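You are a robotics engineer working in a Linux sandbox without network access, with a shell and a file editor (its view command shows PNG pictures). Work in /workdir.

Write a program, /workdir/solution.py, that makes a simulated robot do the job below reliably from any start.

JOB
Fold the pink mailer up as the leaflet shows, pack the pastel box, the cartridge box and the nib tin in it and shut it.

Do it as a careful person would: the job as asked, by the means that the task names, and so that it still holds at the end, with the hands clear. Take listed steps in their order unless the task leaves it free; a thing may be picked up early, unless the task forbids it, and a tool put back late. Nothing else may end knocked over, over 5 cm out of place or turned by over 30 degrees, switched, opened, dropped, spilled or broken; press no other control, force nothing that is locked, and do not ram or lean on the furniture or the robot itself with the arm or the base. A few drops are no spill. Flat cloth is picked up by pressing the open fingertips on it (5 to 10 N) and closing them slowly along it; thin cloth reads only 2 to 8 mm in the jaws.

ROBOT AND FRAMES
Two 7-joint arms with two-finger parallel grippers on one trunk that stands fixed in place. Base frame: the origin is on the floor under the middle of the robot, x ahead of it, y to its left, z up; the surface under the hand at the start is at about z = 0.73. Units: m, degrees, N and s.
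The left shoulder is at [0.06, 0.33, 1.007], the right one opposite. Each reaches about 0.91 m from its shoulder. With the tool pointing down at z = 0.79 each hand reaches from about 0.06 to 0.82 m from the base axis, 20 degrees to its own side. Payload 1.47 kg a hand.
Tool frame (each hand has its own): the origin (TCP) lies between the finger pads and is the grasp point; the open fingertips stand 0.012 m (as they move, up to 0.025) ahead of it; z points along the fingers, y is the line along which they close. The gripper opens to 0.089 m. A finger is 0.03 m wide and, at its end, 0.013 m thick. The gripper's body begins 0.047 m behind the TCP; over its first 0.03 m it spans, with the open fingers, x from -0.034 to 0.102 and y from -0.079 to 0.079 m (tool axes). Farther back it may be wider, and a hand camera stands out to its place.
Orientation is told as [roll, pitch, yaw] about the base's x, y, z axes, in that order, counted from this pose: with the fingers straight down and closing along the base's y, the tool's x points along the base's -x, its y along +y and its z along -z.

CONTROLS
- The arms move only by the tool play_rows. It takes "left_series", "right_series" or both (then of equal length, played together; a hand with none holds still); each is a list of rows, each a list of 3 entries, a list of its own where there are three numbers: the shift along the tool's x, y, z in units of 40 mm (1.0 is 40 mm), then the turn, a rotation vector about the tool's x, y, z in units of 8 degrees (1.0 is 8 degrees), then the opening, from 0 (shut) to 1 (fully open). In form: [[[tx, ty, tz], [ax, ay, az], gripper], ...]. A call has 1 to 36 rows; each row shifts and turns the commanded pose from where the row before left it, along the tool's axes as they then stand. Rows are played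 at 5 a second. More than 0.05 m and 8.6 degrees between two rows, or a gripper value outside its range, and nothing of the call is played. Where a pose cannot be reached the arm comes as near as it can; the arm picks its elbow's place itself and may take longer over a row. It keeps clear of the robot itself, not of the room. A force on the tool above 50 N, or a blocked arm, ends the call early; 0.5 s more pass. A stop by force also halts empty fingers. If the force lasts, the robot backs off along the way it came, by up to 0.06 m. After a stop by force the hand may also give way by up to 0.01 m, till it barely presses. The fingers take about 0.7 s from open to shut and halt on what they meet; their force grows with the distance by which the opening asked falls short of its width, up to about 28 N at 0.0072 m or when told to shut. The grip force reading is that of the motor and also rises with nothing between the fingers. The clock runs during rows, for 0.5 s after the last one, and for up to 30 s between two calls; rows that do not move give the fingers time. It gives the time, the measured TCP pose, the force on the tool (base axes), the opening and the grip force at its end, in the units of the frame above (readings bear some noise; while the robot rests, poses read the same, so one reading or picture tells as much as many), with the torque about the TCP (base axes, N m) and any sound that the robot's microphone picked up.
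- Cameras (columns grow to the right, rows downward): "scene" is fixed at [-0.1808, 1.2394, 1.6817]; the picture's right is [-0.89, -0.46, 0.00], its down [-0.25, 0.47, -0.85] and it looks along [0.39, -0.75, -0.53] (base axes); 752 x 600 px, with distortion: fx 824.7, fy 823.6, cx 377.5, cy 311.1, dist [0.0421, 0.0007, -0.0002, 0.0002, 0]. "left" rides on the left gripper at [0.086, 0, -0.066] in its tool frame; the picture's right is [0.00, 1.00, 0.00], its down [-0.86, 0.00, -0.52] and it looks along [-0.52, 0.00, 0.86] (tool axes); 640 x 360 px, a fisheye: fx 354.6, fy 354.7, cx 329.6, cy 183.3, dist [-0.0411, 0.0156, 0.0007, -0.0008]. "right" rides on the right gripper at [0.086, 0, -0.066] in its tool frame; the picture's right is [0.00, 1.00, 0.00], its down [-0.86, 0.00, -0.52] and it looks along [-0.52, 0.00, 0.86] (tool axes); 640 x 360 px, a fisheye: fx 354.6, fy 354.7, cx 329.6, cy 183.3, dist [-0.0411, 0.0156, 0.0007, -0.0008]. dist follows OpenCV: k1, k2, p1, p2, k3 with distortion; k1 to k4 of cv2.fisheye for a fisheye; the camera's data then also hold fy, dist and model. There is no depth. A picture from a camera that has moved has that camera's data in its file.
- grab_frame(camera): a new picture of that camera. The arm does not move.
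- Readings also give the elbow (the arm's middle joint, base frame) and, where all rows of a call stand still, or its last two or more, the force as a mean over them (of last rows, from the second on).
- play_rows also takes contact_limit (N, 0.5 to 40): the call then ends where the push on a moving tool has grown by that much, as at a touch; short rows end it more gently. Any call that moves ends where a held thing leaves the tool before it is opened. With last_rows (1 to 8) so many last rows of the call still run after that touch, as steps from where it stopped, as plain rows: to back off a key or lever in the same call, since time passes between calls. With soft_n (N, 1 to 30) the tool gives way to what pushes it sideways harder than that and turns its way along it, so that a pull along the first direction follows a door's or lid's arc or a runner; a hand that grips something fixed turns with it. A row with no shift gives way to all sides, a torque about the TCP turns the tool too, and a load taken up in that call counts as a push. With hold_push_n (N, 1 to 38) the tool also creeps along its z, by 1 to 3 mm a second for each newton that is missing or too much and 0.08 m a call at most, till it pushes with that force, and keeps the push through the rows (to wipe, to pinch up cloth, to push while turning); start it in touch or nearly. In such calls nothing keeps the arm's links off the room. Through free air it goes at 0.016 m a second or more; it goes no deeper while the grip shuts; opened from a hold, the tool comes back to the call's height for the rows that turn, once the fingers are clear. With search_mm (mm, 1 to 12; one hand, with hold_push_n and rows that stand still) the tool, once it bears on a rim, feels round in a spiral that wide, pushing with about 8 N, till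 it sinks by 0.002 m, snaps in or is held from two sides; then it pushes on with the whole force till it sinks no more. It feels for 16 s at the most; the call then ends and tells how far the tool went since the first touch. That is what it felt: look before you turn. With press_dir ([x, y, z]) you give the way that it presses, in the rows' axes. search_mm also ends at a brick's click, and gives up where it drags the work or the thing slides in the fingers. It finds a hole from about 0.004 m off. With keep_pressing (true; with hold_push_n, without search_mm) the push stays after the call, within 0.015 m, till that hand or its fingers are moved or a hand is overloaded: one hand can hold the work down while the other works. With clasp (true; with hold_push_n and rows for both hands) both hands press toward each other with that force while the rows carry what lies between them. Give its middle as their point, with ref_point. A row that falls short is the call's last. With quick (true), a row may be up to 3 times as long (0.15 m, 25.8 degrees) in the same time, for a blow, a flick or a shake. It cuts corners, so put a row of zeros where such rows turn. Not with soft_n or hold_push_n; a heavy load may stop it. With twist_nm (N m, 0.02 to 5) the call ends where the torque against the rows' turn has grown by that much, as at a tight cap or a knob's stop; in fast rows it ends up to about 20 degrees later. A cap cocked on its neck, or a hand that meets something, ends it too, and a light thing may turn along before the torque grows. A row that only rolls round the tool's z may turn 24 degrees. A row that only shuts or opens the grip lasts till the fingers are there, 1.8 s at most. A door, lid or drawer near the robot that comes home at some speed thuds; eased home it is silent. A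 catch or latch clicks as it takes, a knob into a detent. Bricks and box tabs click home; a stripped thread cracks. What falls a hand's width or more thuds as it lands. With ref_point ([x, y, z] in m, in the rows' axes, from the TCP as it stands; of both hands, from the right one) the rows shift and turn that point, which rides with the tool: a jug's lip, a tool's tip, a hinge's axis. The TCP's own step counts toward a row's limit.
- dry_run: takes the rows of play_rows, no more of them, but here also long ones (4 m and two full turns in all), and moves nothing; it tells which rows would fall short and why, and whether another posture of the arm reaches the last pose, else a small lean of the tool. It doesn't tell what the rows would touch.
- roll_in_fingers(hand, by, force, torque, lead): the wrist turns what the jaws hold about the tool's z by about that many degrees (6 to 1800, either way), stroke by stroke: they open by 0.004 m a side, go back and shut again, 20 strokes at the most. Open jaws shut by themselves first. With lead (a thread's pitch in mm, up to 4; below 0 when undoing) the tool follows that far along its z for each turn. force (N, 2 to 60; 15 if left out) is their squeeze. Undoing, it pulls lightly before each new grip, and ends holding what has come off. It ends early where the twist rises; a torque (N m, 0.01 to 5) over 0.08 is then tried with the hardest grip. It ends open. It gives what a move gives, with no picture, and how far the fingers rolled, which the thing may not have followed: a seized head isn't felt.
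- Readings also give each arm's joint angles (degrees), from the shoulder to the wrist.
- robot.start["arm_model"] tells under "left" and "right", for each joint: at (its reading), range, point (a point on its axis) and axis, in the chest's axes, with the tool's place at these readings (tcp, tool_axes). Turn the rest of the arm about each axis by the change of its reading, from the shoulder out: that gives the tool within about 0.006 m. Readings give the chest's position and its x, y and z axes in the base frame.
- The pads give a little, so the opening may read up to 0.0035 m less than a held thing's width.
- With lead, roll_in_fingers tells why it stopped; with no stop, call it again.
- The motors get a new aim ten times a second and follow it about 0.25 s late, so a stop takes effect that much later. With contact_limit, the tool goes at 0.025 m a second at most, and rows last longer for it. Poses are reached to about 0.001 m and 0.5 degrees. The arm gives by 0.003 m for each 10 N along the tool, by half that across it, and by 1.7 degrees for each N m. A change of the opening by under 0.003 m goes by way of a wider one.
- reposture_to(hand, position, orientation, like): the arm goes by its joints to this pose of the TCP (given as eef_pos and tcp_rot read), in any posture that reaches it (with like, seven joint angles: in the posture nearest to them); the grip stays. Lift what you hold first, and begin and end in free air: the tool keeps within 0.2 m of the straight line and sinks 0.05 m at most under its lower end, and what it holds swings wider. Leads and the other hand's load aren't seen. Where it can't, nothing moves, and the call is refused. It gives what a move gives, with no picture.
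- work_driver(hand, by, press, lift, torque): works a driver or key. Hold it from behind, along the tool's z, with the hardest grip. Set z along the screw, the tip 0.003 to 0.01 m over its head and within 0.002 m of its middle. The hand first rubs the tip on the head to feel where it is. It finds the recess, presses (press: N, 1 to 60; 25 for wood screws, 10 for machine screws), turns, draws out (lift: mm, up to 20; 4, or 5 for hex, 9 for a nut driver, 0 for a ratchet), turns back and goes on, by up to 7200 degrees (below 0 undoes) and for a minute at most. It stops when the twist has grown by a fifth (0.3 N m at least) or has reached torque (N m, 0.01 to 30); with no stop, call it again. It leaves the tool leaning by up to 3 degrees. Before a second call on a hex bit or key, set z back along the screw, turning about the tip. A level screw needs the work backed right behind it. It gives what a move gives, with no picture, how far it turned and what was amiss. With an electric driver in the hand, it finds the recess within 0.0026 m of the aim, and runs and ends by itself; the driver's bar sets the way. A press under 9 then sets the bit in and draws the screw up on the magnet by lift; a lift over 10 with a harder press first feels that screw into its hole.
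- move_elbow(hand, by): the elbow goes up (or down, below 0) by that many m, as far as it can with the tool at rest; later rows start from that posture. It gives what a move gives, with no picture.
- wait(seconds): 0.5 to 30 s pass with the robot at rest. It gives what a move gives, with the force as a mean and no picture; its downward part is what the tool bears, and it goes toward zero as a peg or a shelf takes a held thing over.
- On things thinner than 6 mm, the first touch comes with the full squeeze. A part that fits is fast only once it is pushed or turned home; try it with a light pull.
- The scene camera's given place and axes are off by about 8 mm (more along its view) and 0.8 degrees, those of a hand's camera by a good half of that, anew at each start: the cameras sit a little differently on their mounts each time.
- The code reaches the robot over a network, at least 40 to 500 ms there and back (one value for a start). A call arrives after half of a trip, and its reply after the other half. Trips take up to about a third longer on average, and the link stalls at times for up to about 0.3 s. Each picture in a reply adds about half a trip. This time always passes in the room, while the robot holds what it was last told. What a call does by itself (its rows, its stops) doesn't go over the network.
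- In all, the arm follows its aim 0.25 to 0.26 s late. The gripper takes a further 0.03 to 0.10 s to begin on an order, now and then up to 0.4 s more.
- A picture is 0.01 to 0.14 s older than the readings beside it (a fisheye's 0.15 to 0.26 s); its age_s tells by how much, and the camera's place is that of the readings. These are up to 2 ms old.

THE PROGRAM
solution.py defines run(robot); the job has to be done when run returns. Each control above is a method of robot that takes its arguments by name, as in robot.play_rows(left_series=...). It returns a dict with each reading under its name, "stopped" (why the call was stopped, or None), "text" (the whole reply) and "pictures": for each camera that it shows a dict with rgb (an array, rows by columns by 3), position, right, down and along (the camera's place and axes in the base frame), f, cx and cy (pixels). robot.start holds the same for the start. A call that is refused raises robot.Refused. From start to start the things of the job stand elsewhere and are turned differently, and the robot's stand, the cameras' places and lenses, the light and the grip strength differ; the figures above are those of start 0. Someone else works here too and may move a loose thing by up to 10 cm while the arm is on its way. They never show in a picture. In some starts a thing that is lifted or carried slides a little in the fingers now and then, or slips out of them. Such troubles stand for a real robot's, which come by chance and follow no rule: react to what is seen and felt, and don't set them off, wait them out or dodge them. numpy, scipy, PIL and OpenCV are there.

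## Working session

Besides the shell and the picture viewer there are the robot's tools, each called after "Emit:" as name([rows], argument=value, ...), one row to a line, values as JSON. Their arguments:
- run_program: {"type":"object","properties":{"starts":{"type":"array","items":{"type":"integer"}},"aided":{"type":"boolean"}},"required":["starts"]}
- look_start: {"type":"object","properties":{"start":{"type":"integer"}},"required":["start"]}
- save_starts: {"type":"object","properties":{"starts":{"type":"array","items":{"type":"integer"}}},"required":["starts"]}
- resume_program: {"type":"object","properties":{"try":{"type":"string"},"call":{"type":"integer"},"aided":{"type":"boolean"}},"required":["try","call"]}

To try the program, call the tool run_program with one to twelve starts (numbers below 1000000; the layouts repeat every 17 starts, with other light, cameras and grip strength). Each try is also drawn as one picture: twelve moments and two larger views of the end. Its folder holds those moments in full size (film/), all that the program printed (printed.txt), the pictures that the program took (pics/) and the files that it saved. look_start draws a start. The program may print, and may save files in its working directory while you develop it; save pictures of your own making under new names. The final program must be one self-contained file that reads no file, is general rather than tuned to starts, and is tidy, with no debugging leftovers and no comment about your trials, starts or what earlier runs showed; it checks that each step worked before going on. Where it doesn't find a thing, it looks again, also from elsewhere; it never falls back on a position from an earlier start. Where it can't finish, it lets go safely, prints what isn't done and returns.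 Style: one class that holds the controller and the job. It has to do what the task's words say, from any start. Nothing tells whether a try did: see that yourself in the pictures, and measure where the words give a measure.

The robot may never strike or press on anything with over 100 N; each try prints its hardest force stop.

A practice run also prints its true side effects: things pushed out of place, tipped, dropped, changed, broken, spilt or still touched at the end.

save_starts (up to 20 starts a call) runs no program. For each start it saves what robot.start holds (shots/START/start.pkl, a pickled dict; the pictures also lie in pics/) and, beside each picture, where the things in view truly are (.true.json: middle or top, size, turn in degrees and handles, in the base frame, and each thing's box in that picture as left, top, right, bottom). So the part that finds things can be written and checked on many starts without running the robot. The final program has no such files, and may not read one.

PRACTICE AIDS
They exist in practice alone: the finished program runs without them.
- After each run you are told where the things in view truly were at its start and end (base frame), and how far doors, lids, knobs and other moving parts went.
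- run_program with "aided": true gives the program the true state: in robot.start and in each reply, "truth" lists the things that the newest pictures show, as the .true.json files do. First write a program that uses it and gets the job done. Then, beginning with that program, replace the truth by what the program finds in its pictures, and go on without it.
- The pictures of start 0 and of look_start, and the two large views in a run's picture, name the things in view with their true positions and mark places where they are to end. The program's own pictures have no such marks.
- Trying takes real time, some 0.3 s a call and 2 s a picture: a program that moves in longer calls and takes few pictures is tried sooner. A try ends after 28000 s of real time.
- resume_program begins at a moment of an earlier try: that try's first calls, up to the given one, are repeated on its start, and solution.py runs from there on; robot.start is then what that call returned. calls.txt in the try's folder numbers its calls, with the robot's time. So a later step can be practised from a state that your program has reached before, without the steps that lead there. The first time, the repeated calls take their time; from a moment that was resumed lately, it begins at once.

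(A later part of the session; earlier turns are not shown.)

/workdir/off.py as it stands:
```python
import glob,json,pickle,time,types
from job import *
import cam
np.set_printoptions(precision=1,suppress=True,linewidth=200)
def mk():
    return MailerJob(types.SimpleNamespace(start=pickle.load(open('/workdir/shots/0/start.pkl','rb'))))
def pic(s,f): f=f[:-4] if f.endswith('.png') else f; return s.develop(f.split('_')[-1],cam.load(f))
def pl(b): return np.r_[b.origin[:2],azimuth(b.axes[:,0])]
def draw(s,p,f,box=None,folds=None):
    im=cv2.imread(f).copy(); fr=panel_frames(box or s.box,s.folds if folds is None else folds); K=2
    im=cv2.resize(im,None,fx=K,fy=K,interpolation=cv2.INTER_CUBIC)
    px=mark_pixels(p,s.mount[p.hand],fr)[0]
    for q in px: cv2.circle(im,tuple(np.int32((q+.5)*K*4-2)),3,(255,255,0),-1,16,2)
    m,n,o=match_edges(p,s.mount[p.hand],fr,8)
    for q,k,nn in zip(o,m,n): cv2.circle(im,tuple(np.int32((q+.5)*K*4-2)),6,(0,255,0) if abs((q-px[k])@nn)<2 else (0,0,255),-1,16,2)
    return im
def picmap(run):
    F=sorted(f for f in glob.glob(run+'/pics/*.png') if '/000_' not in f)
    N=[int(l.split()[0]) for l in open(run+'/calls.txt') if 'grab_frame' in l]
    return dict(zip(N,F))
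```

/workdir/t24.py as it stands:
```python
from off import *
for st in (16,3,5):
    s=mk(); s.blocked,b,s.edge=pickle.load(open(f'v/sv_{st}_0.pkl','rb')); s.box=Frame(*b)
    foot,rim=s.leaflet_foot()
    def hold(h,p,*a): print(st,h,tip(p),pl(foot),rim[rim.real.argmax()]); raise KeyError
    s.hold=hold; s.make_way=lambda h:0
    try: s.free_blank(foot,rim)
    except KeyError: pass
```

```bash
cd /workdir && sed -n 1,470p job.py
```

```text
import re
from collections import namedtuple
from contextlib import suppress
from itertools import product

import cv2
import numpy as np
from scipy import ndimage
from scipy.optimize import minimize
from scipy.spatial.transform import Rotation

Pose = namedtuple('Pose', 'p R gap step', defaults=(25,))
Frame = namedtuple('Frame', 'origin axes')
Picture = namedtuple('Picture', 'hand lens camera tint kind blush')

HANDS = ('left', 'right')
OTHER = {'left': 'right', 'right': 'left'}
SIDE = {'left': -1, 'right': 1}
SHOULDER = {'left': np.array([60., 330., 0.]), 'right': np.array([60., -330., 0.])}
UP = np.array([0., 0., 1.])
TOOL_DOWN = np.diag([-1., 1., -1.])
OPEN = 88.8
CARD = 2.6
LID_LEAN = 6

THINGS = {'pastel box': (78, 50, 18), 'cartridge box': (58, 40, 17), 'nib tin': (60, 36, 17)}

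# The flat blank in mm: x to its right side, y toward its lid, from the middle of its floor.
# Each panel has its parent and its outline, which runs anticlockwise and begins with the crease.
PANELS = {
    'floor': (None, [(-88, -49), (88, -49), (88, 49), (-88, 49)]),
    'front wall': ('floor', [(85, -49), (-85, -49), (-85, -104), (-10, -104), (-7, -97), (0, -94), (7, -97), (10, -104),
                             (85, -104)]),
    'back wall': ('floor', [(-85, 49), (85, 49), (85, 104), (-85, 104)]),
    'lid': ('back wall', [(-77.3, 104), (77.3, 104), (77.3, 198.5), (-77.3, 198.5)]),
    'tuck': ('lid', [(-73, 198.5), (73, 198.5), (73, 228), (70.5, 238), (63, 245.5), (53, 248), (-53, 248), (-63, 245.5),
                     (-70.5, 238), (-73, 228)]),
    'right front ear': ('front wall', [(85, -51.5), (85, -102), (106, -100.5), (130, -85), (130, -56), (126, -52)]),
    'right back ear': ('back wall', [(85, 102), (85, 51.5), (126, 52), (130, 56), (130, 85), (106, 100.5)]),
    'right outer wall': ('floor', [(88, 50), (88, -50), (143, -50), (143, 50)]),
    'right wall top': ('right outer wall', [(143, 46.5), (143, -46.5), (150, -46.5), (150, 46.5)]),
    'right inner wall': ('right wall top', [(150, 46.5), (150, -46.5), (203.5, -43), (203.5, -10), (205.5, -9), (205.5, 9),
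                                            (203.5, 10), (203.5, 43)]),
    'right wing': ('lid', [(77.3, 192), (77.3, 107), (92, 110), (107, 124), (123.5, 148), (123.5, 177)])}
PANELS.update({name.replace('right', 'left'):
               (parent.replace('right', 'left'), [(-x, y) for x, y in ring[1::-1] + ring[:1:-1]])
               for name, (parent, ring) in PANELS.items() if 'right' in name})
HALF_OUTLINE = [(85, -104), (85, -102), (106, -100.5), (130, -85), (130, -51), (143, -50), (150, -46.5), (203.5, -43),
                (203.5, 43), (150, 46.5), (143, 50), (130, 51), (130, 85), (106, 100.5), (85, 103), (77.3, 107),
                (92, 110), (107, 124), (123.5, 148), (123.5, 177), (77.3, 192), (73, 198.5), (73, 228), (67, 242),
                (53, 248)]
OUTLINE = np.array(HALF_OUTLINE + [(-x, y) for x, y in HALF_OUTLINE[::-1]])
# Where a finger can push the blank: x, y, the middle heading of the push and how far it may stray from that.
PINS = [(145, 57.3, 225, 45), (145, -57.3, 135, 45), (112, 108, 182, 42), (92.3, 198.8, 216, 36), (183, 51.5, 266, 10),
        (183, -51.5, 94, 10), (45, -110.8, 90, 10), (30, 254.8, 270, 10), (218.5, 28, 180, 10), (218.5, -28, 180, 10)]
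BALANCE = 49j
GYRATION = 122
CELL = 4
MAP_CORNER = 100 - 800j
MAP_SHAPE = (250, 400)
MAP = MAP_CORNER + CELL * (np.arange(MAP_SHAPE[0])[:, None] + 0.5 + 1j * (np.arange(MAP_SHAPE[1]) + 0.5))


def require(condition, trouble):
    if not condition:
        raise RuntimeError(trouble)


def vec(*values):
    return np.array(values, float)


def cos(angle):
    return np.cos(np.radians(angle))


def sin(angle):
    return np.sin(np.radians(angle))


def heading(angle):
    return vec(cos(angle), sin(angle), 0)


def azimuth(v):
    return np.degrees(np.arctan2(v[1], v[0]))


def wrap(angle):
    return (angle + 180) % 360 - 180


def flat(v):
    """A point or direction as a complex number in the table's plane."""
    return complex(v[0], v[1])


def turn(axis, angle):
    return Rotation.from_rotvec(np.asarray(axis, float) * angle, degrees=True).as_matrix()


def rotvec(R):
    return Rotation.from_matrix(R).as_rotvec(degrees=True)


def ahead(gap):
    """How far the fingertips stand ahead of the TCP at this opening."""
    return np.sqrt(55 ** 2 - (gap / 2 - 8.9) ** 2) - 29.85


def tip(pose):
    return pose.p + pose.R[:, 2] * ahead(pose.gap)


def shifted(pose, by, step=25):
    return Pose(pose.p + by, pose.R, pose.gap, step)


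def point(frame, *local):
    return frame.origin + frame.axes @ vec(*local)


def inner(frame, x, y, angle):
    """A frame that stands at (x, y) of another, turned by the angle."""
    return Frame(point(frame, x, y, 0), frame.axes @ turn(UP, angle))


def stance(frame, spot, camera, lean=(0, 0), gap=0, part=(0, 0), step=25):
    """The pose that puts a part of the fingertips (an offset from their middle) on a spot of the frame.

    camera is the heading of the camera's side, lean how far the wrist leans toward the frame's x and y.
    """
    side, up = frame.axes @ heading(camera), frame.axes[:, 2]
    tilt = turn(np.cross(up, frame.axes @ vec(*lean, 0)), 1)
    R = tilt @ np.stack([side, np.cross(side, up), -up], 1)
    return Pose(point(frame, *spot) - tilt @ frame.axes @ vec(*part, 0) - R[:, 2] * ahead(gap), R, gap, step)


def swung(pose, hinge, angle, step=25):
    """The pose carried round a crease: the frame's y axis, turning from its x toward its z."""
    spin, pivot = turn(np.cross(hinge.axes[:, 0], hinge.axes[:, 2]), angle), point(hinge, 0, 0, CARD / 2)
    return Pose(pivot + spin @ (pose.p - pivot), spin @ pose.R, pose.gap, step)


def on_flap(angle, length, depth):
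    """Where an upright finger's inner edge stands to hold a flap at this angle, reaching so deep past its end."""
    reach = (length * cos(angle), length * sin(angle) - depth) if angle < 90 else \
        ((length - depth) * cos(angle), (length - depth) * sin(angle))
    return reach[0] + CARD / 2 * sin(angle), 0, reach[1] + CARD / 2 * (1 - cos(angle))


def along_outline(corners, spacing):
    """Evenly spaced points round a polygon, as complex numbers."""
    ring = np.r_[corners, corners[:1]] @ (1, 1j)
    run = np.r_[0, np.cumsum(abs(np.diff(ring)))]
    return np.interp(np.arange(0, run[-1], spacing), run, ring)


def footprint(frame, outline, margin=0):
    """The cells of the map that an outline in this frame covers, or comes within the margin of."""
    cells = (flat(frame.origin) + flat(frame.axes[:, 0]) * (outline @ (1, 1j)) - MAP_CORNER) / CELL
    mask = cv2.fillPoly(np.zeros(MAP_SHAPE, np.uint8), [np.c_[cells.imag, cells.real].astype(np.int32)], 1)
    return distances(mask > 0) <= margin


def sample_map(chart, spots):
    cells = (np.asarray(spots) - MAP_CORNER) / CELL
    return chart[np.clip(cells.real.astype(int), 0, MAP_SHAPE[0] - 1), np.clip(cells.imag.astype(int), 0, MAP_SHAPE[1] - 1)]


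def distances(mask):
    return CELL * ndimage.distance_transform_edt(~mask)


def base_of(name):
    return vec((1, 1), (1, -1), (-1, -1), (-1, 1)) * THINGS[name][:2] / 2


def edge_marks(spacing):
    """Points along all panels' edges: each one's panel, its place and the edge's direction."""
    marks = []
    for number, (_, ring) in enumerate(PANELS.values()):
        for a, b in zip(ring, ring[1:] + ring[:1]):
            edge = vec(*b, 0) - vec(*a, 0)
            count = max(1, round(np.linalg.norm(edge) / spacing))
            marks += [(number, vec(*a, 0) + edge * (k + 0.5) / count, edge / np.linalg.norm(edge)) for k in range(count)]
    return [np.array(column) for column in zip(*marks)]


MARK_PANEL, MARK_PLACE, MARK_WAY = edge_marks(5)


def panel_frames(box, folds):
    """The origins and axes that carry the flat panels to their places, for these angles of the creases."""
    frames = {None: Frame(point(box, 0, 0, CARD / 2), box.axes)}
    for name, (parent, ring) in PANELS.items():
        start, crease = vec(*ring[0], 0), vec(*ring[1], 0) - vec(*ring[0], 0)
        frames[name] = frames[parent]
        if folds.get(name):
            spin = turn(crease / np.linalg.norm(crease), folds[name])
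            frames[name] = Frame(point(frames[parent], *(start - spin @ start)), frames[parent].axes @ spin)
    return Frame(*(np.array(column[1:]) for column in zip(*frames.values())))


def project(picture, mount, points):
    """The pixels of points in a hand's fisheye, whose mount is off by this shift and turn."""
    f, fy, cx, cy, dist = picture.lens
    seen = ((points - picture.camera.origin) @ picture.camera.axes - mount[:3]) @ turn(mount[3:], 1)
    radius = np.hypot(seen[..., 0], seen[..., 1]) + 1e-9
    angle = np.arctan2(radius, seen[..., 2])
    angle *= np.polyval([*dist[::-1], 1], np.minimum(angle, 1.4) ** 2)
    return seen[..., :2] * (angle / radius)[..., None] * (f, fy) + (cx, cy)


def mark_pixels(picture, mount, frames, ahead_by=0):
    """Where the edge marks show, each on the face turned to the camera, and which face that is."""
    facing = np.sign(((picture.camera.origin - frames.origin) * frames.axes[:, :, 2]).sum(1))[MARK_PANEL]
    places = MARK_PLACE + ahead_by * MARK_WAY + np.outer(facing, UP * CARD / 2)
    return project(picture, mount, frames.origin[MARK_PANEL] + np.einsum('nij,nj->ni', frames.axes[MARK_PANEL], places)), facing


def silhouette(picture, pixels):
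    mask = np.zeros(picture.kind.shape, np.uint8)
    for number in range(len(PANELS)):
        cv2.fillPoly(mask, [np.round(8 * pixels[MARK_PANEL == number]).astype(np.int32)], 1, shift=3)
    return mask


def sample(image, pixels, order=0):
    return ndimage.map_coordinates(image, [pixels[..., 1], pixels[..., 0]], order=order)


def match_edges(picture, mount, frames, reach):
    """Pairs marks on the mailer's silhouette with steps from pink to wood: gives the marks, normals and pixels."""
    pixels, facing = mark_pixels(picture, mount, frames)
    way = mark_pixels(picture, mount, frames, 1)[0] - pixels
    normals = way[:, ::-1] * (-1, 1) * (facing / np.linalg.norm(way, axis=1))[:, None]
    mask = silhouette(picture, pixels)
    marks = np.flatnonzero(sum(sample(mask, pixels + k * normals) for k in (2.5, 4, 6)) == 0)
    offsets = np.arange(-reach - 6, reach + 7)
    lines = pixels[marks, None] + offsets[:, None] * normals[marks, None]
    kind, blush = sample(picture.kind, lines), sample(picture.blush, lines, 1)
    slope = np.maximum(0, np.roll(blush, 1, 1) - np.roll(blush, -1, 1))
    step = (np.roll(kind, 3, 1) > 0) & (np.roll(kind, -5, 1) < 0) & (abs(offsets) <= reach)
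    merit = step * slope * (1 - 0.5 * (offsets / reach) ** 2)
    around = slope ** 2 * (abs(offsets - offsets[merit.argmax(1), None]) <= 2)
    found = merit.max(1, initial=0) > 0
    marks, shift = marks[found], around[found] @ offsets / around[found].sum(1)
    return marks, normals[marks], pixels[marks] + shift[:, None] * normals[marks]


def coloured(picture, name, glare):
    """The pixels that have a thing's colour; with glare, also the whitish ones that adjoin them."""
    red, blue, light = np.moveaxis(picture.tint, -1, 0)
    mask = {'pastel box': (blue > 0.45) & (red < -0.26) & (light > -1.2),
            'cartridge box': (red > -0.33) & ((blue < -0.28) | (red < -0.11) & (blue < 0.2) & (light > 0.3)) & (red < 0.05),
            'nib tin': (red < -0.44) & (blue < 0.27) & (light > -1)}[name]
    if glare:
        mask = ndimage.binary_dilation(mask, iterations=30, mask=(red < -0.09) & (light > -0.4))
    return cv2.morphologyEx(mask.astype(np.uint8), cv2.MORPH_CLOSE, np.ones((5, 5), np.uint8))


def pushes():
    """Each push of the blank: the finger's spot, its way in, the push's direction and the blank's turn per mm."""
    found = []
    for x, y, middle, spread in PINS:
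        for angle in np.linspace(middle - spread, middle + spread, 2 * (spread // 10) + 1):
            push = np.array([complex(x, y), complex(cos(middle), sin(middle)), complex(cos(angle), sin(angle))])
            found += [push, -push.conj()]
    spot, inward, direction = np.array(found).T
    return spot, inward, direction, ((spot - BALANCE).conj() * direction).imag / GYRATION ** 2


def pushed(middle, yaw, direction, curve, length):
    """Where a push leaves the blank's middle of balance, and its yaw in radians."""
    swing = curve * length
    return middle + direction * np.exp(1j * (yaw + swing / 2)) * length * np.sinc(swing / 2 / np.pi), yaw + swing


class MailerJob:
    def __init__(self, robot):
        self.robot = robot
        self.reply = robot.start
        self.aim = {hand: self.measured(hand) for hand in HANDS}
        self.table = Frame(vec(0, 0, 730), np.eye(3))
        self.wood = {}
        self.mount = {hand: np.zeros(6) for hand in HANDS}
        self.box = None
        self.folds = {}
        self.things = {}
        self.parked = set()
        self.busy = set()
        self.load = {}
        self.clicks = 0

    # Controller

    def measured(self, hand):
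        R = Rotation.from_euler('xyz', self.reply[hand + '_tcp_rot'], degrees=True).as_matrix() @ TOOL_DOWN
        return Pose(1000 * vec(*self.reply[hand + '_eef_pos']), R, 1000 * self.reply[hand + '_finger_gap'])

    def force(self, hand):
        return vec(*self.reply.get(hand + '_mean force', self.reply[hand + '_contact_force']))

    def route(self, hand, poses, swing=6):
        """One pose a row, from the present aim through the given poses."""
        path = [self.aim[hand]]
        for goal in poses:
            start = path[-1]
            spin = rotvec(start.R.T @ goal.R)
            rows = max(np.linalg.norm(goal.p - start.p) / goal.step, np.linalg.norm(spin) / swing)
            rows = max(1, int(np.ceil(rows - 1e-3)))
            path += [Pose(start.p + (goal.p - start.p) * k / rows, start.R @ turn(spin, k / rows), goal.gap, goal.step)
                     for k in range(1, rows + 1)]
        return path[1:]

    def rows(self, hand, path):
        return [[(a.R.T @ (b.p - a.p) / 40).tolist(), (rotvec(a.R.T @ b.R) / 8).tolist(),
                 float(np.clip(b.gap / OPEN, 0, 1))] for a, b in zip([self.aim[hand]] + path, path)]

    def slacken(self, *hands):
        """After a stop the robot aims at the poses where the hands are."""
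        for hand in hands:
            self.aim[hand] = self.measured(hand)._replace(gap=self.aim[hand].gap)

    def send(self, hand, path, **options):
        """Plays the rows; gives why they ended early, if they did."""
        self.reply = self.robot.play_rows(**{hand + '_series': self.rows(hand, path)}, **options)
        self.clicks += 'click' in self.reply['text']
        self.aim[hand] = path[-1]
        if self.reply['stopped']:
            self.slacken(*HANDS)
        elif 'short by' in self.reply['text']:
            self.slacken(hand)
            return 'out of reach'
        return self.reply['stopped']

    def move(self, hand, *poses, swing=6, rest=0, **options):
        """Moves through the poses; gives None, or why the hand did not get there.

        Any stop slackens both hands, so a holding hand then takes up its aim again. The move goes on where card only slid
        off a finger, and once after a jolt from a loose thing.
        """
        path, jolts = self.route(hand, poses, swing), 0
        path += [path[-1]] * rest
        for _ in range(12):
            holding = self.aim[OTHER[hand]]
            trouble = self.send(hand, path[:36], **options)
            stopped, text = self.reply['stopped'], self.reply['text']
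            if stopped and OTHER[hand] in self.busy:
                self.send(OTHER[hand], self.route(OTHER[hand], [self.aim[OTHER[hand]]] * 5 + [holding._replace(step=4)]))
            if hand in self.load and abs(self.measured(hand).gap - self.load[hand]) > 6:
                del self.load[hand]
                return 'dropped'
            row = re.search(r'row (\d+).*(left the tool|after the stop\);)', text) if stopped else None
            jolts += bool(row) and row[2] != 'left the tool'
            if row and jolts < 2:
                remaining = path[min(int(row[1]), len(path)) - 1:]
                path = self.route(hand, [remaining[0]._replace(step=min(8, remaining[0].step))], swing) + remaining[1:]
            elif stopped or len(path) <= 36:
                return trouble
            else:
                path = self.route(hand, path[36:], swing)
        return 'stopped again and again'

    def home(self, hand, pose):
        """Goes to a pose in free air by the joints, in the arm's natural posture."""
        outward = azimuth(pose.p - SHOULDER[hand])
        like = [SIDE[hand] * outward, 10, 0, 120, 0, 50, -SIDE[hand] * wrap(azimuth(pose.R[:, 0]) - outward)]
        angles = Rotation.from_matrix(pose.R @ TOOL_DOWN).as_euler('xyz', degrees=True)
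        pose = pose._replace(gap=self.aim[hand].gap)
        with suppress(self.robot.Refused):
            self.reply = self.robot.reposture_to(hand=hand, position=(pose.p / 1000).tolist(),
                                                 orientation=angles.tolist(), like=like)
            self.aim[hand] = pose
            if not self.reply['stopped'] and np.linalg.norm(self.measured(hand).p - pose.p) < 10:
                return
            self.slacken(*HANDS)
        self.move(hand, pose)

    def upright(self, hand, pose, height):
        axis = np.cross(pose.R[:, 2], -UP)
        R = turn(axis / max(np.linalg.norm(axis), 1e-9), np.degrees(np.arccos(min(1, -pose.R[2, 2])))) @ pose.R
        spot = tip(pose)
        spot[2] = max(spot[2], self.table.origin[2] + height)
        reach = (spot - SHOULDER[hand]) * (1, 1, 0)
        spot -= reach * max(0, 1 - (700 - max(0, spot[2] - 830) / 3) / np.linalg.norm(reach))
        return Pose(spot + UP * ahead(pose.gap), R, pose.gap, 50)

    def fly(self, hand, goal, height, later=0, rest=0):
        """Rises to the height, turns the way that the wrist allows, crosses over and eases down to the goal."""
        a, b = self.upright(hand, self.aim[hand], height), self.upright(hand, goal, height)
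        out_a, out_b = azimuth(a.p - SHOULDER[hand]), azimuth(b.p - SHOULDER[hand])
        twist = -SIDE[hand] * self.reply[hand + '_joint angles'][6]
        twist += wrap(azimuth(a.R[:, 0]) - out_a - twist)
        spin = wrap(azimuth(b.R[:, 0]) + later - out_b) - later - twist + wrap(out_b - out_a)
        rows = int(max(1, np.ceil(abs(spin) / 22), np.ceil(np.linalg.norm(b.p - a.p) / 50)))
        across = [Pose(a.p + (b.p - a.p) * k / rows, turn(UP, spin * k / rows) @ a.R, goal.gap, 50)
                  for k in range(1, rows + 1)]
        drop = tip(b)[2] - tip(goal)[2]
        down = [shifted(goal, UP * rise, 45) for rise in (drop, 70, 40, 20, 7, 0) if rise <= drop + 1e-6]
        return self.move(hand, a, a, *across, *down, swing=22.5, rest=rest, quick=True)

    def splay(self, hand):
        """How far the upper arm has rolled from its natural posture; far from it, joints run out of range."""
        return abs(self.reply[hand + '_joint angles'][2])

    def make_way(self, hand):
        """Takes an idle hand far to its own side, where the arm also has room to swing back into its natural posture."""
        rest = stance(self.table, (400, -430 * SIDE[hand], 280), -90 * SIDE[hand], gap=OPEN)
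        if hand not in self.busy:
            if np.linalg.norm(self.aim[hand].p - rest.p) > 20:
                self.fly(hand, rest, 280)
            if self.splay(hand) > 24:
                self.home(hand, rest)

    def limber(self, hand, limit=45):
        if self.splay(hand) > limit:
            self.make_way(hand)

    def trim(self, hand, pose):
        """Stands truly at a pose in free air; gives the offset of the aim that this takes."""
        offset = np.zeros(3)
        for _ in range(3):
            self.move(hand, shifted(pose, offset, pose.step), rest=1)
            miss = pose.p - self.measured(hand).p
            if np.linalg.norm(miss) < 1.2:
                break
            offset += np.clip(miss, -5, 5)
        return offset

    def land(self, hand, pose, sink):
        """The poses that set the fingers down gently and push them in by sink, without a sideways thrust."""
        back = heading(azimuth(SHOULDER[hand] - pose.p))
        return [shifted(pose, 5 * UP, 8), shifted(pose, -2 * UP, 2), shifted(pose, (0.3 * back - UP) * sink, 2.5)]

    def hold(self, hand, pose, height, push=28):
        """Pins the card to the table with the shut fingers."""
        self.busy.add(hand)
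        self.fly(hand, shifted(pose, -100 * pose.R[:, 2]), height)
        self.move(hand, shifted(pose, -20 * pose.R[:, 2], 20), *self.land(hand, pose, 5), rest=1)
        for tries in range(6):
            felt = self.force(hand)
            if tries > 1 and abs(felt[2] - push) < 5:
                break
            more = vec(felt[0] / 4, felt[1] / 4, (felt[2] - push) / 3)
            self.move(hand, shifted(self.aim[hand], np.clip(more, -6, 6), 2.5), rest=1)

    def dwell(self, seconds):
        """A crease takes its set only if it is held for a while."""
        self.reply = self.robot.wait(seconds=seconds)

    def press(self, hand, toward, newtons, give=0.4, most=12):
        """Moves on toward something till it pushes back with this force; tells whether it does."""
        for _ in range(6):
            missing = newtons + self.force(hand) @ toward
            if abs(missing) < np.clip(0.2 * newtons, 1, 3):
                return True
            more = np.clip(missing * give, -3, min(3, most))
            most -= more
            if abs(more) < 0.2 or self.move(hand, shifted(self.aim[hand], toward * more, 1.5), rest=2):
                break
        return False

    # Seeing

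    def picture(self, hand):
        return self.develop(hand, self.robot.grab_frame(camera=hand)['pictures'][hand])

    def develop(self, hand, shot):
```

```bash
cd /workdir && sed -n 828,1005p job.py; sed -n 1290,1330p job.py; sed -n 1440,1474p job.py
```

```text
        self.leave_box()

    # Placing the blank

    def leaflet_foot(self):
        """A frame on the foot of what stands behind the blank, x pointing into it, and the blank's outline in that frame."""
        rim = flat(self.box.origin) + flat(self.box.axes[:, 0]) * along_outline(OUTLINE, 4)
        corner = rim[rim.real.argmax()]
        behind = self.blocked & (MAP.real > corner.real - 110)
        border = MAP[behind.argmax(0), range(MAP_SHAPE[1])][abs(MAP.imag[0] - corner.imag) < 240] - corner

        def support(clear, yaw):
            return max(25, np.maximum(0, 1 - abs((border / flat(heading(yaw))).real - clear) / 8).sum())
        clear, yaw = max(product(range(60, -60, -1), range(-30, 31)), key=lambda line: support(*line))
        foot = corner + clear * flat(heading(yaw))
        return inner(self.table, foot.real, foot.imag, yaw), (rim - foot) / flat(heading(yaw))

    def tow_blank(self, hand, near, way):
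        """Pins the blank near a spot and draws it a little against this way, along with the leaflet that rests on it."""
        card = distances(~footprint(self.box, OUTLINE)) > 16
        spots = MAP[np.all([sample_map(card, MAP - run * flat(way)) for run in (0, 22, 44, 66)], 0)]
        spot = spots[(abs(spots - near) + 3 * np.maximum(0, abs(spots - flat(SHOULDER[hand])) - 835)).argmin()]
        back = heading(np.angle(flat(SHOULDER[hand]) - spot, True))[:2]
        slant = np.interp(abs(spot - flat(SHOULDER[hand])), (700, 830), (22, 32))
        camera = azimuth(-back) - 50 * SIDE[hand]
        self.make_way(OTHER[hand])
        self.hold(hand, stance(self.table, (spot.real, spot.imag, CARD), camera, slant * back, 4, 18 * back), 110)
        for _ in range(5):
            self.press(hand, -UP, 34, 0.6, 26 - (self.measured(hand).p - self.aim[hand].p)[2])
            self.move(hand, shifted(self.aim[hand], -11 * way, 2), rest=2)

    def bear_down(self, hand):
        self.move(hand, self.aim[hand], rest=20, hold_push_n=36, keep_pressing=True, press_dir=(-UP @ self.aim[hand].R).tolist())

    def free_blank(self, foot, rim):
        """Levers the leaflet off the blank's caught corner, with the flap beside that corner as the fulcrum.

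        One hand holds the blank; the other slowly pushes the leaflet back, till it gives or stands at the wall.
        """
        corner = rim[rim.real.argmax()]
        side = min((1, -1), key=lambda side: np.min(
            (corner - rim).real / np.maximum(abs(rim - corner), 1), where=side * (rim - corner).imag > 70, initial=1))
        pusher = 'right' if side > 0 else 'left'
        holder, y, way = OTHER[pusher], corner.imag - side * 76, foot.axes[:, 0]
        lean = np.interp(abs(flat(point(foot, 0, y, 0) - SHOULDER[pusher])), (720, 820), (28, 42))

        def on_board(x, z, step):
            return stance(foot, (x + 30, y, z), 0, (-lean, -23 * SIDE[pusher]), part=(15, 0), step=step)
        self.tow_blank(holder, flat(point(foot, -270, y + side * 10, 0)), way)
        self.fly(pusher, on_board(-90, 65, 25), 150)
        self.move(pusher, on_board(-62, 40, 10), rest=2)
        self.bear_down(holder)
        track, felt, z = [-62], [0], 40
        while track[-1] < 70 and len(track) < 70:
            track.append(track[-1] + np.clip((17.5 - felt[-1]) / 2, -1, 6))
            trouble = self.move(pusher, on_board(track[-1], z, 2), rest=5)
            felt.append(-self.force(pusher) @ way)
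            z = np.clip(z + np.clip((self.force(pusher)[2] - 0.7 * felt[-1]) / 2.5, -1.5, 1.5), 26, 40)
            gave, stands = max(felt) > 8 and max(felt[-3:]) < 3, len(track) > 8 and track[-1] < track[-9] + 1.5
            if trouble or gave or stands:
                break
        self.move(pusher, shifted(self.aim[pusher], 40 * (UP - way), 10))
        self.make_way(pusher)
        self.let_go(holder)
        self.home(holder, self.upright(holder, self.aim[holder], 150))

    def choose_site(self):
        """The front wall is to overhang the table's edge; the side flaps need finger room there and farther in."""
        self.room = distances(self.blocked)
        near, far = self.edge + 80, max(480, self.edge + 80)
        rim = -1j * along_outline(OUTLINE, 16)
        swept = np.concatenate([near + rim] + [x + rim[rim.real < 105] for x in np.linspace(near, far, 4)])
        y = max(range(-260, 160, 4), key=lambda y: min(46, self.clearance(swept + 1j * y).min()) - 0.02 * abs(y + 25))
        self.site, self.bench = complex(near + BALANCE.imag, y), complex(far, y)

    def place_blank(self):
        """Pushes the blank to the site, with a look after each push."""
        for _ in range(24):
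            self.reckon_room()
            if self.misplacement(*self.balance()) < 14:
                return
            push = self.plan_push()
            require(push, 'no push brings the blank to the front of the table')
            self.make_way(OTHER[push[0]])
            self.push_blank(*push)
            self.track_blank()
        raise RuntimeError('the blank did not come to the front of the table')

    def track_blank(self):
        middle = self.balance()[0]
        hand = min(HANDS, key=lambda hand: abs(middle - flat(SHOULDER[hand])))
        pictures = [self.overlook(hand, middle)]
        share, doubt = self.fit([(self.search(pictures, [(*self.box.origin[:2], azimuth(self.box.axes[:, 0]))]), pictures)])
        if share < 0.8 or doubt > 2:
            self.calibrate(500 - 65j, 300)

    def clearance(self, spots):
        """How far spots of the table (complex numbers) are from things that must not be touched."""
        return sample_map(self.room, spots)

    def misplacement(self, middle, yaw):
        return np.hypot(abs(middle - self.site), 200 * np.angle(np.exp(1j * (yaw + np.pi / 2))))

    def balance(self):
        return complex(*point(self.box, 0, BALANCE.imag, 0)[:2]), np.radians(azimuth(self.box.axes[:, 0]))

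    def plan_push(self):
        """The first push (hand, number, length) of a short series that brings the blank to the work site."""
        spot, inward, direction, curve = (v[None, :, None] for v in pushes())
        lengths = vec(0, 8, 16, 28, 44, 62, 82, 104, 128, 154, 182)
        rim = along_outline(OUTLINE, 24) - BALANCE
        middle, yaw = (np.array([v]) for v in self.balance())
        first, best = None, (np.inf, None)
        for depth in range(1, 8):
            middles, yaws = pushed(middle[:, None, None], yaw[:, None, None], direction, curve, lengths)
            spin = np.exp(1j * yaws)
            finger = middles + spin * (spot - BALANCE - 14 * inward * (lengths == 0))
            room = self.clearance(middles[..., None] + spin[..., None] * rim).min(-1)
            free = (room >= np.minimum(room[..., :1], 14)) & (middles.real > self.edge + 70)
            free &= (self.clearance(finger) > 30) & (finger.real > max(self.edge, 240))
            reach = [abs(finger - complex(*SHOULDER[hand][:2])) for hand in HANDS]
            able = [np.logical_and.accumulate(free & (r > 240) & (r < 750), -1) for r in reach]
            cost = np.where((able[0] | able[1]) & (lengths > 0), self.misplacement(middles, yaws), np.inf).ravel()
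            order = np.argsort(cost)[:np.isfinite(cost).sum()]
            if not len(order):
                break
            middles, yaws = middles.ravel()[order], yaws.ravel()[order]
            grain = max(6, min(30, cost[order[0]] / 4))
            cells = np.round(np.c_[middles.real, middles.imag, 150 * yaws] / grain)
            keep = np.sort(np.unique(cells, axis=0, return_index=True)[1])[:70]
            parent, number, length = np.unravel_index(order[keep], finger.shape)
            if first is None:
                left = able[0] & (~able[1] | (reach[0] < reach[1]))
                first = np.c_[~left[parent, number, length], number, lengths[length]]
            else:
                first = first[parent]
            middle, yaw = middles[keep], yaws[keep]
            score = max(cost[order[0]], 8) + 6 * depth
            if score < best[0]:
                best = score, first[0]
            if cost[order[0]] < 12:
                break
        return None if best[1] is None else (HANDS[int(best[1][0])], int(best[1][1]), best[1][2])

    def push_blank(self, hand, number, length):
        spot, inward, direction, curve = (v[number] for v in pushes())
        middles, yaws = pushed(*self.balance(), direction, curve, np.linspace(0, length, int(length // 30) + 2))
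        track = middles + np.exp(1j * yaws) * (spot - BALANCE)
        track = np.r_[track[0] - 14 * inward * np.exp(1j * yaws[0]), track]
        half = len(track) // 2
        outward = np.angle(track[half] - complex(*SHOULDER[hand][:2]), True)

        def awkward(flip):
            camera = np.degrees(yaws) + flip
            lens = track[1:] + 100 * np.exp(1j * np.radians(camera))
            crowded = (self.clearance(lens) < 10) & (cos(camera) > 0.3) | (lens.real < 200)
            return abs(wrap(camera[half] - outward)) + 200 * crowded.any()
        cameras = np.degrees(np.r_[yaws[0], yaws]) + min((0, 180), key=awkward)
        back = flat(SHOULDER[hand]) - track
        leans = np.degrees(max(0, abs(back).max() - 690) / 295) * back / abs(back)
        poses = [stance(self.table, (z.real, z.imag, 13 * sin(abs(lean))), camera, (lean.real, lean.imag))
                 for z, camera, lean in zip(track, cameras, leans)]
        self.fly(hand, shifted(poses[0], 20 * UP), 100, cameras[half] - cameras[0])
        if not self.move(hand, *self.land(hand, poses[0], 3)):
            self.press(hand, -UP, 6)
            sunk = self.aim[hand].p - poses[0].p
            self.move(hand, *(shifted(pose, sunk, 6.5) for pose in poses[1:]))
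        end = self.measured(hand)._replace(gap=0)
        reached = abs(track[1:] - flat(end.p)).argmin()
        spin = np.exp(1j * yaws[reached])
        away, origin = -6 * inward * spin, middles[reached] - BALANCE * spin
        self.move(hand, shifted(end, vec(away.real, away.imag, 1), 4), shifted(end, vec(away.real, away.imag, 25)))
        self.box = inner(self.table, origin.real, origin.imag, np.angle(spin, True))

    # Folding

    def half(self, hand):
        """The mailer's frame, mirrored so that +x is this hand's side."""
    # The job

    def attempt(self, hand, action, crease, least, y=-70, remedy=None):
        """Repeats a fold till the pictures show its crease at the least angle or more."""
        for again in range(4):
            if again and remedy:
                remedy(hand)
            action(hand)
            self.locate(hand, [crease], y)
            if self.folds[crease] >= least:
                return
        raise RuntimeError(f'the {crease} would not stay folded')

    def bring_box(self, x):
        goal = inner(self.table, x, self.bench.imag, -90)
        for _ in range(3):
            if np.linalg.norm(goal.origin - self.box.origin) < 25 and abs(wrap(azimuth(self.box.axes[:, 0]) + 90)) < 5:
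                return
            self.slide_box('right', goal)
            self.locate('right')
        raise RuntimeError('the mailer could not be slid to where the hands have room')

    def prepare(self):
        for tries in range(4):
            self.survey()
            foot, rim = self.leaflet_foot()
            if rim.real.max() < 8:
                break
            require(tries < 3, 'the blank is caught under the leaflet')
            self.free_blank(foot, rim)
        self.choose_site()
        self.clear_site()
        self.place_blank()
        self.calibrate(self.site, 220)
        for hand in HANDS:
            self.limber(hand, 40)

    def fold_front(self):
        self.locate('right')
        self.pin_floor('left', 59, 25, (24, 5), 12)
        self.locate('right')
            self.locate(OTHER[hand], ['lid'])
            if self.folds['lid'] > 60:
                break
        require(down and self.folds['lid'] > 80, 'the lid would not shut')

    def steps(self):
        return [('laying the blank out', self.prepare), ('the front wall', self.fold_front), ('the back wall', self.fold_back),
                ('the right ears', self.fold_ears, 'right'), ('the left ears', self.fold_ears, 'left'),
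                ('the left wall', self.fold_side, 'left'), ('the right wall', self.fold_side, 'right'),
                ('the tuck flap and wings', self.fold_lid_flaps), ('packing', self.pack), ('shutting the lid', self.shut)]

    def withdraw(self):
        """Sets down what is held, opens the fingers and draws both hands back."""
        for hand in HANDS:
            if self.load.pop(hand, None):
                self.move(hand, shifted(self.aim[hand], -140 * UP, 5), contact_limit=5)
            pose = self.measured(hand)
            pose = pose._replace(gap=min(OPEN, pose.gap + 14))
            if tip(pose)[2] < self.table.origin[2] + 200:
                self.move(hand, pose, pose, shifted(pose, -100 * pose.R[:, 2], 15))

    def work(self):
        steps = self.steps()
        for number, (_, step, *arguments) in enumerate(steps):
            try:
                step(*arguments)
            except (RuntimeError, self.robot.Refused) as trouble:
                self.withdraw()
                print(f'Stopped: {trouble}. Not done: {", ".join(step[0] for step in steps[number:])}.')
                return
        print('The mailer is folded, packed and shut.')


def run(robot):
    MailerJob(robot).work()
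```

```bash
cd /workdir && PYTHONPATH=/workdir python3 t24.py; ls runs | tail -30; cat lg.sh tl.sh
```

```text
147_start16
147_start3
147_start5
148_start16
148_start3
148_start5
149_start16
149_start3
149_start5
150_start16
150_start3
150_start5
151_start16
151_start3
151_start5
152_start16
152_start3
152_start5
153_start16
153_start3
153_start5
154_start16
154_start20
155_start20
156_start33
156_start37
156_start39
157_start16
157_start20
157_start39
#!/bin/bash
# lg.sh RUNDIR [all]
f=$(ls -d /workdir/runs/$1*)
for d in $f; do echo "== $d"; if [ -z "$2" ]; then grep -v "^  " $d/log.txt | grep -v "let_go.*left the tool" | cut -c1-250; else cut -c1-230 $d/log.txt | sed -e 's/ el=[0-9]*//' | awk "/$2/,/${3:-ZZZ}/"; fi; done
for d in runs/$1_start*; do echo == $d; grep "^TRUE\|^!" $d/log.txt | cut -c1-200 | sed 's/\[0.73[0-9]*, 0.73[0-9]*\] //; s/TRUE //; s/  */ /g; s/None overlap None//; s/\([0-9][0-9][0-9]\)\.[0-9]* /\1 /g; s/overlap/ov/; s/([0-9]*-[0-9]*j)//'; doneTraceback (most recent call last):
  File "/workdir/t24.py", line 1, in <module>
    from off import *
  File "/workdir/off.py", line 2, in <module>
    from job import *
  File "/workdir/job.py", line 6, in <module>
    import cv2
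ModuleNotFoundError: No module named 'cv2'
```

```bash
cd /workdir && ls runs/157_start39 runs/152_start39 runs/153_start39 2>/dev/null | head -60; ls runs/ | grep -E "^15[2-7]"
```

```text
runs/157_start39:
calls.txt
film
film.png
log.txt
looks.pkl
pics
printed.txt
solution.py
152_start16
152_start3
152_start5
153_start16
153_start3
153_start5
154_start16
154_start20
155_start20
156_start33
156_start37
156_start39
157_start16
157_start20
157_start39
```

```bash
cd /workdir && echo $PYTHONPATH; python3 t24.py; for r in 152_start5 153_start5 157_start39; do echo == $r; grep -v "^  " runs/$r/log.txt | cut -c1-190 | head -24; done
```

```text
16 right [479.7 -40.5 739.3] [714.3 -97.8   0. ] (22+0j)
3 left [ 504.1 -247.1  739.6] [ 751.6 -197.    -3. ] (26.000000000000032-6.4304687148203685e-15j)
5 left [ 616.  -313.6  742.1] [ 866.3 -243.4    3. ] (30.99999999999996+1.507834043475121e-14j)
== 152_start5
SEE 13 r calibrate:603<survey:622 [ 654.  -179.3 -119.8] err [-0.5  1.3 -0. ] q=0.99/0.4 
THING 13 pastel box survey:624 [519.9  42.7 146.3] 0.97 ([0.519, 0.044, 0.739], 146.0, 0)
THING 13 cartridge box survey:624 [691.7 157.7  72.2] 0.97 ([0.692, 0.157, 0.738], 72.0, 0)
THING 13 nib tin survey:624 [611.4  37.2  89.8] 0.95 ([0.61, 0.038, 0.738], 89.0, 0)
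TRUE overlap 31.56937608411488 [ 865.7 -244.     4. ]
TRUE l t=57 [ 636.  -176.  -119.1] (880-235j) [0.73, 0.735] None overlap None L [ 593.7 -324.   740.7] [ 8.9  0.2 19. ] R [ 399.7 -429.8 1010.2] [-0.1  0.2  0.2]
TRUE l t=63 [ 620.2 -176.8 -120. ] (863-240j) [0.73, 0.736] None overlap None L [ 572.8 -324.9  740.7] [ 9.8  1.5 20.2] R [ 399.7 -429.8 1010.2] [ 0.3 -0.1  0. ]
TRUE r t=72 [ 609.  -178.3 -120. ] (852-242j) [0.73, 0.736] None overlap None L [ 559.2 -326.5  740.7] [ 6.4  3.9 21.9] R [ 826.2 -326.5  760.7] [ 0.1 -0.1  0.2]
TRUE r t=76 [ 608.8 -178.4 -120.2] (852-242j) [0.73, 0.736] None overlap None L [ 558.9 -326.9  740.7] [ 6.3  3.6 22.3] R [ 834.2 -324.   761.6] [-1.7 -0.1  1.6]
TRUE r t=80 [ 609.3 -178.7 -120.2] (852-243j) [0.73, 0.736] None overlap None L [ 558.7 -327.3  740.7] [ 6.4  2.8 21.4] R [ 837.8 -325.1  760.7] [-10.1  -0.7   3.9]
TRUE r t=84 [ 610.1 -179.  -120.6] (852-245j) [0.73, 0.736] None overlap None L [ 558.7 -327.4  740.7] [ 6.9  2.  21.4] R [ 840.5 -326.4  761. ] [-11.   -1.1   6.6]
TRUE r t=88 [ 611.  -179.1 -120.8] (853-246j) [0.73, 0.736] None overlap None L [ 558.7 -327.5  740.7] [ 6.7  2.1 21.4] R [ 842.9 -327.2  760.9] [-10.6  -2.3   6.5]
TRUE r t=92 [ 611.2 -179.1 -120.8] (853-246j) [0.73, 0.735] None overlap None L [ 556.6 -329.2  740.8] [ 5.3  0.3 21.8] R [ 845.7 -327.5  760.8] [-9.7 -3.4  6.7]
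TRUE r t=96 [ 611.9 -178.6 -121. ] (854-246j) [0.73, 0.736] None overlap None L [ 556.7 -329.2  740.8] [ 5.4  0.2 21.2] R [ 848.7 -327.8  760.6] [-10.2  -3.2   7.1]
TRUE r t=100 [ 612.1 -178.8 -121.1] (854-246j) [0.73, 0.736] None overlap None L [ 556.6 -328.8  740.8] [ 4.8  1.8 21.6] R [ 851.6 -327.8  760.6] [-6.8 -2.5  5.3]
TRUE r t=104 [ 612.2 -178.7 -121. ] (854-246j) [0.73, 0.736] None overlap None L [ 556.6 -328.8  740.8] [ 4.9  1.7 21.4] R [ 854.3 -327.   760.2] [-9.2 -3.   6. ]
TRUE r t=108 [ 612.8 -178.4 -121.1] (855-246j) [0.73, 0.736] None overlap None L [ 556.6 -328.8  740.8] [ 5.2  1.4 21.4] R [ 857.2 -326.8  760.2] [-8.7 -2.6  6.6]
TRUE r t=112 [ 612.8 -178.4 -121.1] (855-246j) [0.73, 0.736] None overlap None L [ 556.7 -328.9  740.8] [ 5.4  0.9 21.6] R [ 860.1 -326.5  760.1] [-10.8  -2.6   5.6]
TRUE r t=116 [ 613.1 -178.2 -121.2] (855-246j) [0.73, 0.736] None overlap None L [ 556.7 -329.   740.8] [ 5.5  1.  21.4] R [ 863.2 -326.1  759.6] [-8.2 -1.9  5.8]
TRUE r t=120 [ 613.5 -177.9 -121.3] (855-246j) [0.73, 0.736] None overlap None L [ 556.8 -329.   740.8] [ 5.5  1.  21.3] R [ 866.5 -326.   759.3] [-8.4 -2.1  6.3]
TRUE r t=124 [ 614.  -177.9 -121.3] (856-246j) [0.73, 0.736] None overlap None L [ 556.7 -329.1  740.8] [ 5.5  0.8 20.8] R [ 870.1 -326.   759.3] [-7.8 -2.3  5.4]
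TRUE r t=128 [ 614.1 -177.5 -121. ] (856-245j) [0.73, 0.736] None overlap None L [ 556.7 -329.2  740.8] [ 5.7  0.2 21.3] R [ 873.3 -326.   757.9] [-8.5 -1.9  5.2]
TRUE r t=132 [ 615.3 -175.9 -121.2] (857-244j) [0.73, 0.735] None overlap None L [ 556.1 -329.5  740.8] [ 5.2  0.4 21. ] R [ 877.8 -324.5  757.4] [-8.8 -2.8  4.9]
TRUE r t=136 [ 616.8 -174.1 -121.2] (858-242j) [0.73, 0.736] None overlap None L [ 555.8 -329.5  740.8] [ 4.5  1.  21.4] R [ 881.2 -324.3  757.2] [-7.7 -2.6  4.8]
== 153_start5
SEE 13 r calibrate:603<survey:622 [ 656.1 -177.5 -120.5] err [-1.2  1.1 -0. ] q=0.99/0.4 
THING 13 pastel box survey:624 [519.8  43.  145.1] 0.97 ([0.519, 0.044, 0.739], 146.0, 0)
THING 13 cartridge box survey:624 [691.6 158.   72.3] 0.97 ([0.692, 0.157, 0.738], 72.0, 0)
THING 13 nib tin survey:624 [611.3  38.5  88.9] 0.95 ([0.61, 0.038, 0.738], 89.0, 0)
TRUE overlap 32.000000000000014 [ 866.6 -244.5    3. ]
TRUE l t=62 [ 644.  -181.  -119.1] (888-240j) [0.73, 0.736] None overlap None L [ 594.6 -318.4  740.7] [ 9.4 -0.3 20.3] R [ 399.9 -429.9 1010.3] [-0.1 -0.2  0.1]
TRUE l t=68 [ 623.2 -183.1 -119.8] (867-245j) [0.73, 0.736] None overlap None L [ 571.6 -319.9  740.7] [ 9.5  0.9 19.2] R [ 399.9 -429.9 1010.3] [ 0.3  0.1 -0.1]
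!  35 right free_blank:872 the right forearm leant on something, up to 58 N hardest press of base, trunk or arm so far: 57 N stopped in row 2 (right hand): the arm was blocked (forearm on th
TRUE r t=77 [ 610.3 -182.7 -120.2] (853-247j) [0.73, 0.735] ([0.918, -0.166], -88.0) overlap 31.4 L [ 556.6 -320.   739.7] [-5.1  4.   3.5] R [ 809.6 -281.5  805.3] [-1.4  2.1  0.2]
TRUE r t=87 [ 610.9 -183.9 -119.9] (854-247j) [0.73, 0.736] ([0.918, -0.167], -88.0) overlap 32.2 L [ 559.4 -322.   740.6] [ 1.9 10.9 25. ] R [ 836.9 -283.5  780.2] [-0.1  0.  -0. ]
TRUE r t=92 [ 610.9 -183.9 -119.9] (854-247j) [0.73, 0.735] ([0.918, -0.167], -88.0) overlap 32.2 L [ 559.4 -322.2  740.5] [ 3.3  8.1 25.1] R [ 840.7 -281.2  776.1] [ 0.2 -0.  -0.1]
TRUE r t=96 [ 610.9 -183.9 -119.9] (854-247j) [0.73, 0.736] ([0.919, -0.167], -88.0) overlap 31.2 L [ 559.2 -322.7  740.8] [ 0.5  8.4 25.8] R [ 841.4 -279.7  771.9] [-6.3 -1.7  8.3]
TRUE r t=100 [ 611.2 -184.3 -119.8] (854-247j) [0.73, 0.736] ([0.92, -0.167], -88.0) overlap 30.7 L [ 559.7 -323.2  741. ] [ 1.4  7.3 25.2] R [ 842.9 -279.9  771.4] [-9.2 -1.8 10. ]
TRUE r t=104 [ 611.7 -184.5 -119.8] (855-247j) [0.73, 0.736] ([0.92, -0.167], -87.0) overlap 29.9 L [ 560.  -323.8  741.1] [ 2.4  5.8 24. ] R [ 844.  -280.1  771.4] [-9.2 -3.   9.9]
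TRUE r t=108 [ 612.4 -184.8 -119.8] (856-247j) [0.73, 0.736] ([0.921, -0.168], -87.0) overlap 29.6 L [ 560.4 -324.1  741.1] [ 3.1  5.1 24.1] R [ 845.4 -280.6  770.8] [-9.  -3.3 10.2]
TRUE r t=112 [ 613.1 -184.9 -120. ] (856-248j) [0.73, 0.735] ([0.922, -0.168], -87.0) overlap 29.1 L [ 560.6 -324.4  741.1] [ 3.8  4.1 23.7] R [ 846.  -281.   770.2] [-9.4 -3.5 10.2]
TRUE r t=116 [ 613.8 -184.7 -120.3] (856-249j) [0.73, 0.736] ([0.922, -0.168], -86.0) overlap 28.0 L [ 560.7 -324.3  741.2] [ 4.3  4.  23.8] R [ 846.8 -280.9  769.2] [-7.7 -3.5  7.7]
TRUE r t=120 [ 614.4 -184.9 -120.2] (857-249j) [0.73, 0.736] ([0.922, -0.168], -86.0) overlap 28.7 L [ 560.8 -324.4  741.2] [ 4.2  3.6 23.6] R [ 847.8 -281.3  768.7] [-7.4 -4.1  7.5]
TRUE r t=123 [ 615.1 -185.  -120.6] (857-251j) [0.73, 0.736] ([0.923, -0.168], -85.0) overlap 26.5 L [ 559.1 -326.1  741.1] [ 3.8  1.9 23.4] R [ 849.3 -281.3  768.3] [-8.4 -4.   6.8]
TRUE r t=128 [ 615.8 -185.  -120.7] (858-251j) [0.73, 0.736] ([0.924, -0.168], -85.0) overlap 26.2 L [ 560.  -325.4  741. ] [ 3.4  2.1 23.3] R [ 850.8 -281.2  768.1] [-6.8 -3.8  7. ]
TRUE r t=132 [ 616.1 -184.8 -120.7] (858-251j) [0.73, 0.735] ([0.924, -0.168], -84.0) overlap 25.0 L [ 560.1 -325.4  741. ] [ 3.6  2.  23.1] R [ 852.2 -281.3  767.8] [-8.2 -4.   6.9]
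TRUE r t=136 [ 616.8 -184.4 -120.9] (859-251j) [0.73, 0.736] ([0.925, -0.167], -84.0) overlap 24.3 L [ 560.3 -325.4  741. ] [ 4.   2.1 22.8] R [ 853.6 -281.1  767.6] [-7.  -3.6  6.3]
TRUE r t=140 [ 616.9 -184.2 -120.9] (859-251j) [0.73, 0.736] ([0.925, -0.167], -83.0) overlap 23.2 L [ 560.4 -325.3  741. ] [ 4.   2.1 22.8] R [ 854.7 -280.9  767.3] [-8.1 -3.6  6.4]
TRUE r t=144 [ 617.2 -184.2 -120.9] (859-251j) [0.73, 0.736] ([0.926, -0.166], -83.0) overlap 22.4 L [ 560.5 -325.3  741. ] [ 4.   1.6 22.7] R [ 856.1 -280.6  767. ] [-7.9 -3.8  6. ]
== 157_start39
SEE 14 r calibrate:603<survey:622 [ 654.9 -177.8 -120.4] err [-0.8  0.2 -0.4] q=0.99/0.4 
THING 14 pastel box survey:624 [521.   44.2 145.1] 0.98 ([0.519, 0.044, 0.739], 146.0, 0)
THING 14 cartridge box survey:624 [692.  158.   71.7] 0.97 ([0.692, 0.157, 0.738], 72.0, 0)
THING 14 nib tin survey:624 [611.4  37.7  89.2] 0.94 ([0.61, 0.038, 0.738], 89.0, 0)
TRUE overlap 34.99999999999997 [ 862.5 -244.     2. ]
!  34 left bear_down:860<free_blank:879 stopped in row 21 (left hand): the arm was blocked (hand on something outside); the commanded pose is now the measured one
TRUE r t=90 [ 612.7 -182.5 -119.8] (856-245j) [0.73, 0.735] None overlap None L [ 566.7 -318.9  740.1] [-0.2  0.   4.3] R [ 827.8 -320.2  760.2] [ 0.   0.1 -0. ]
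TRUE r t=98 [ 618.  -181.9 -119.3] (862-242j) [0.73, 0.736] None overlap None L [ 568.4 -317.9  740.3] [1.9 0.1 4.3] R [ 844.6 -318.9  761.7] [-4.  -0.9  2.8]
TRUE r t=105 [ 629.9 -185.7 -118.3] (875-242j) [0.73, 0.736] None overlap None L [ 568.7 -317.8  740.6] [1.6 0.4 4.5] R [ 862.4 -318.6  762.8] [-5.1 -0.4  3.9]
TRUE r t=113 [ 644.  -202.3 -114.3] (892-241j) [0.73, 0.736] None overlap None L [ 568.5 -317.8  740.5] [2.  0.5 5.1] R [ 879.9 -319.8  761.6] [-3.7 -0.3  2.7]
TRUE r t=121 [ 656.5 -203.5 -113.8] (905-240j) [0.73, 0.736] None overlap None L [ 567.9 -317.9  739.8] [ 1.9 -0.1  4. ] R [ 898.5 -319.2  762.6] [-5.1 -0.3  3.8]
TRUE r t=129 [ 673.8 -214.9 -111.1] (924-254j) [0.73, 0.736] None overlap None L [ 565.9 -318.5  737.6] [-0.3 -0.4  3.3] R [ 916.3 -318.7  760.6] [-1.4  0.2  1.9]
!  59 right free_blank:883 right hand out of reach, approached as far as the arm can: row 2 (row 2: the arm is stretched; short by 0.004 m and 0.0 degrees)
TRUE r t=135 [ 681.  -216.2 -109.9] (932-251j) [0.73, 0.735] None overlap None L [ 565.9 -318.7  737.5] [ 0.  -1.7  3.3] R [ 924.  -317.4  760.1] [-0.1  0.8 -0.3]
TRUE after t=146 [ 681.6 -216.1 -109.3] (933-248j) [0.73, 0.735] None overlap None L [ 477.6 -210.5  880.2] [-0.6  0.1  0.3] R [ 400.  -428.2 1011.9] [-0.2  0.9 -0.6]
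SEE 79 r calibrate:603<survey:622 [ 682.6 -217.9 -108.3] err [-0.4  0.2 -0.3] q=0.99/0.5 
THING 79 pastel box survey:624 [520.9  44.7 145.2] 0.98 ([0.519, 0.044, 0.739], 146.0, 0)
THING 79 cartridge box survey:624 [692.1 157.7  71.8] 0.97 ([0.692, 0.157, 0.738], 72.0, 0)
THING 79 nib tin survey:624 [611.1  37.3  89.2] 0.94 ([0.61, 0.038, 0.738], 89.0, 0)
TRUE overlap 39.474202650310126 [ 897.3 -250.1   12. ]
TRUE end t=174 [ 682.9 -218.1 -107.8] (935-244j) [0.73, 0.735] None overlap None L [ 570.3  110.1 1031.3] [ 0.3  0.1 -0.2] R [ 571.4 -241.1 1029.8] [ 0.2  0.1 -0.1]
```

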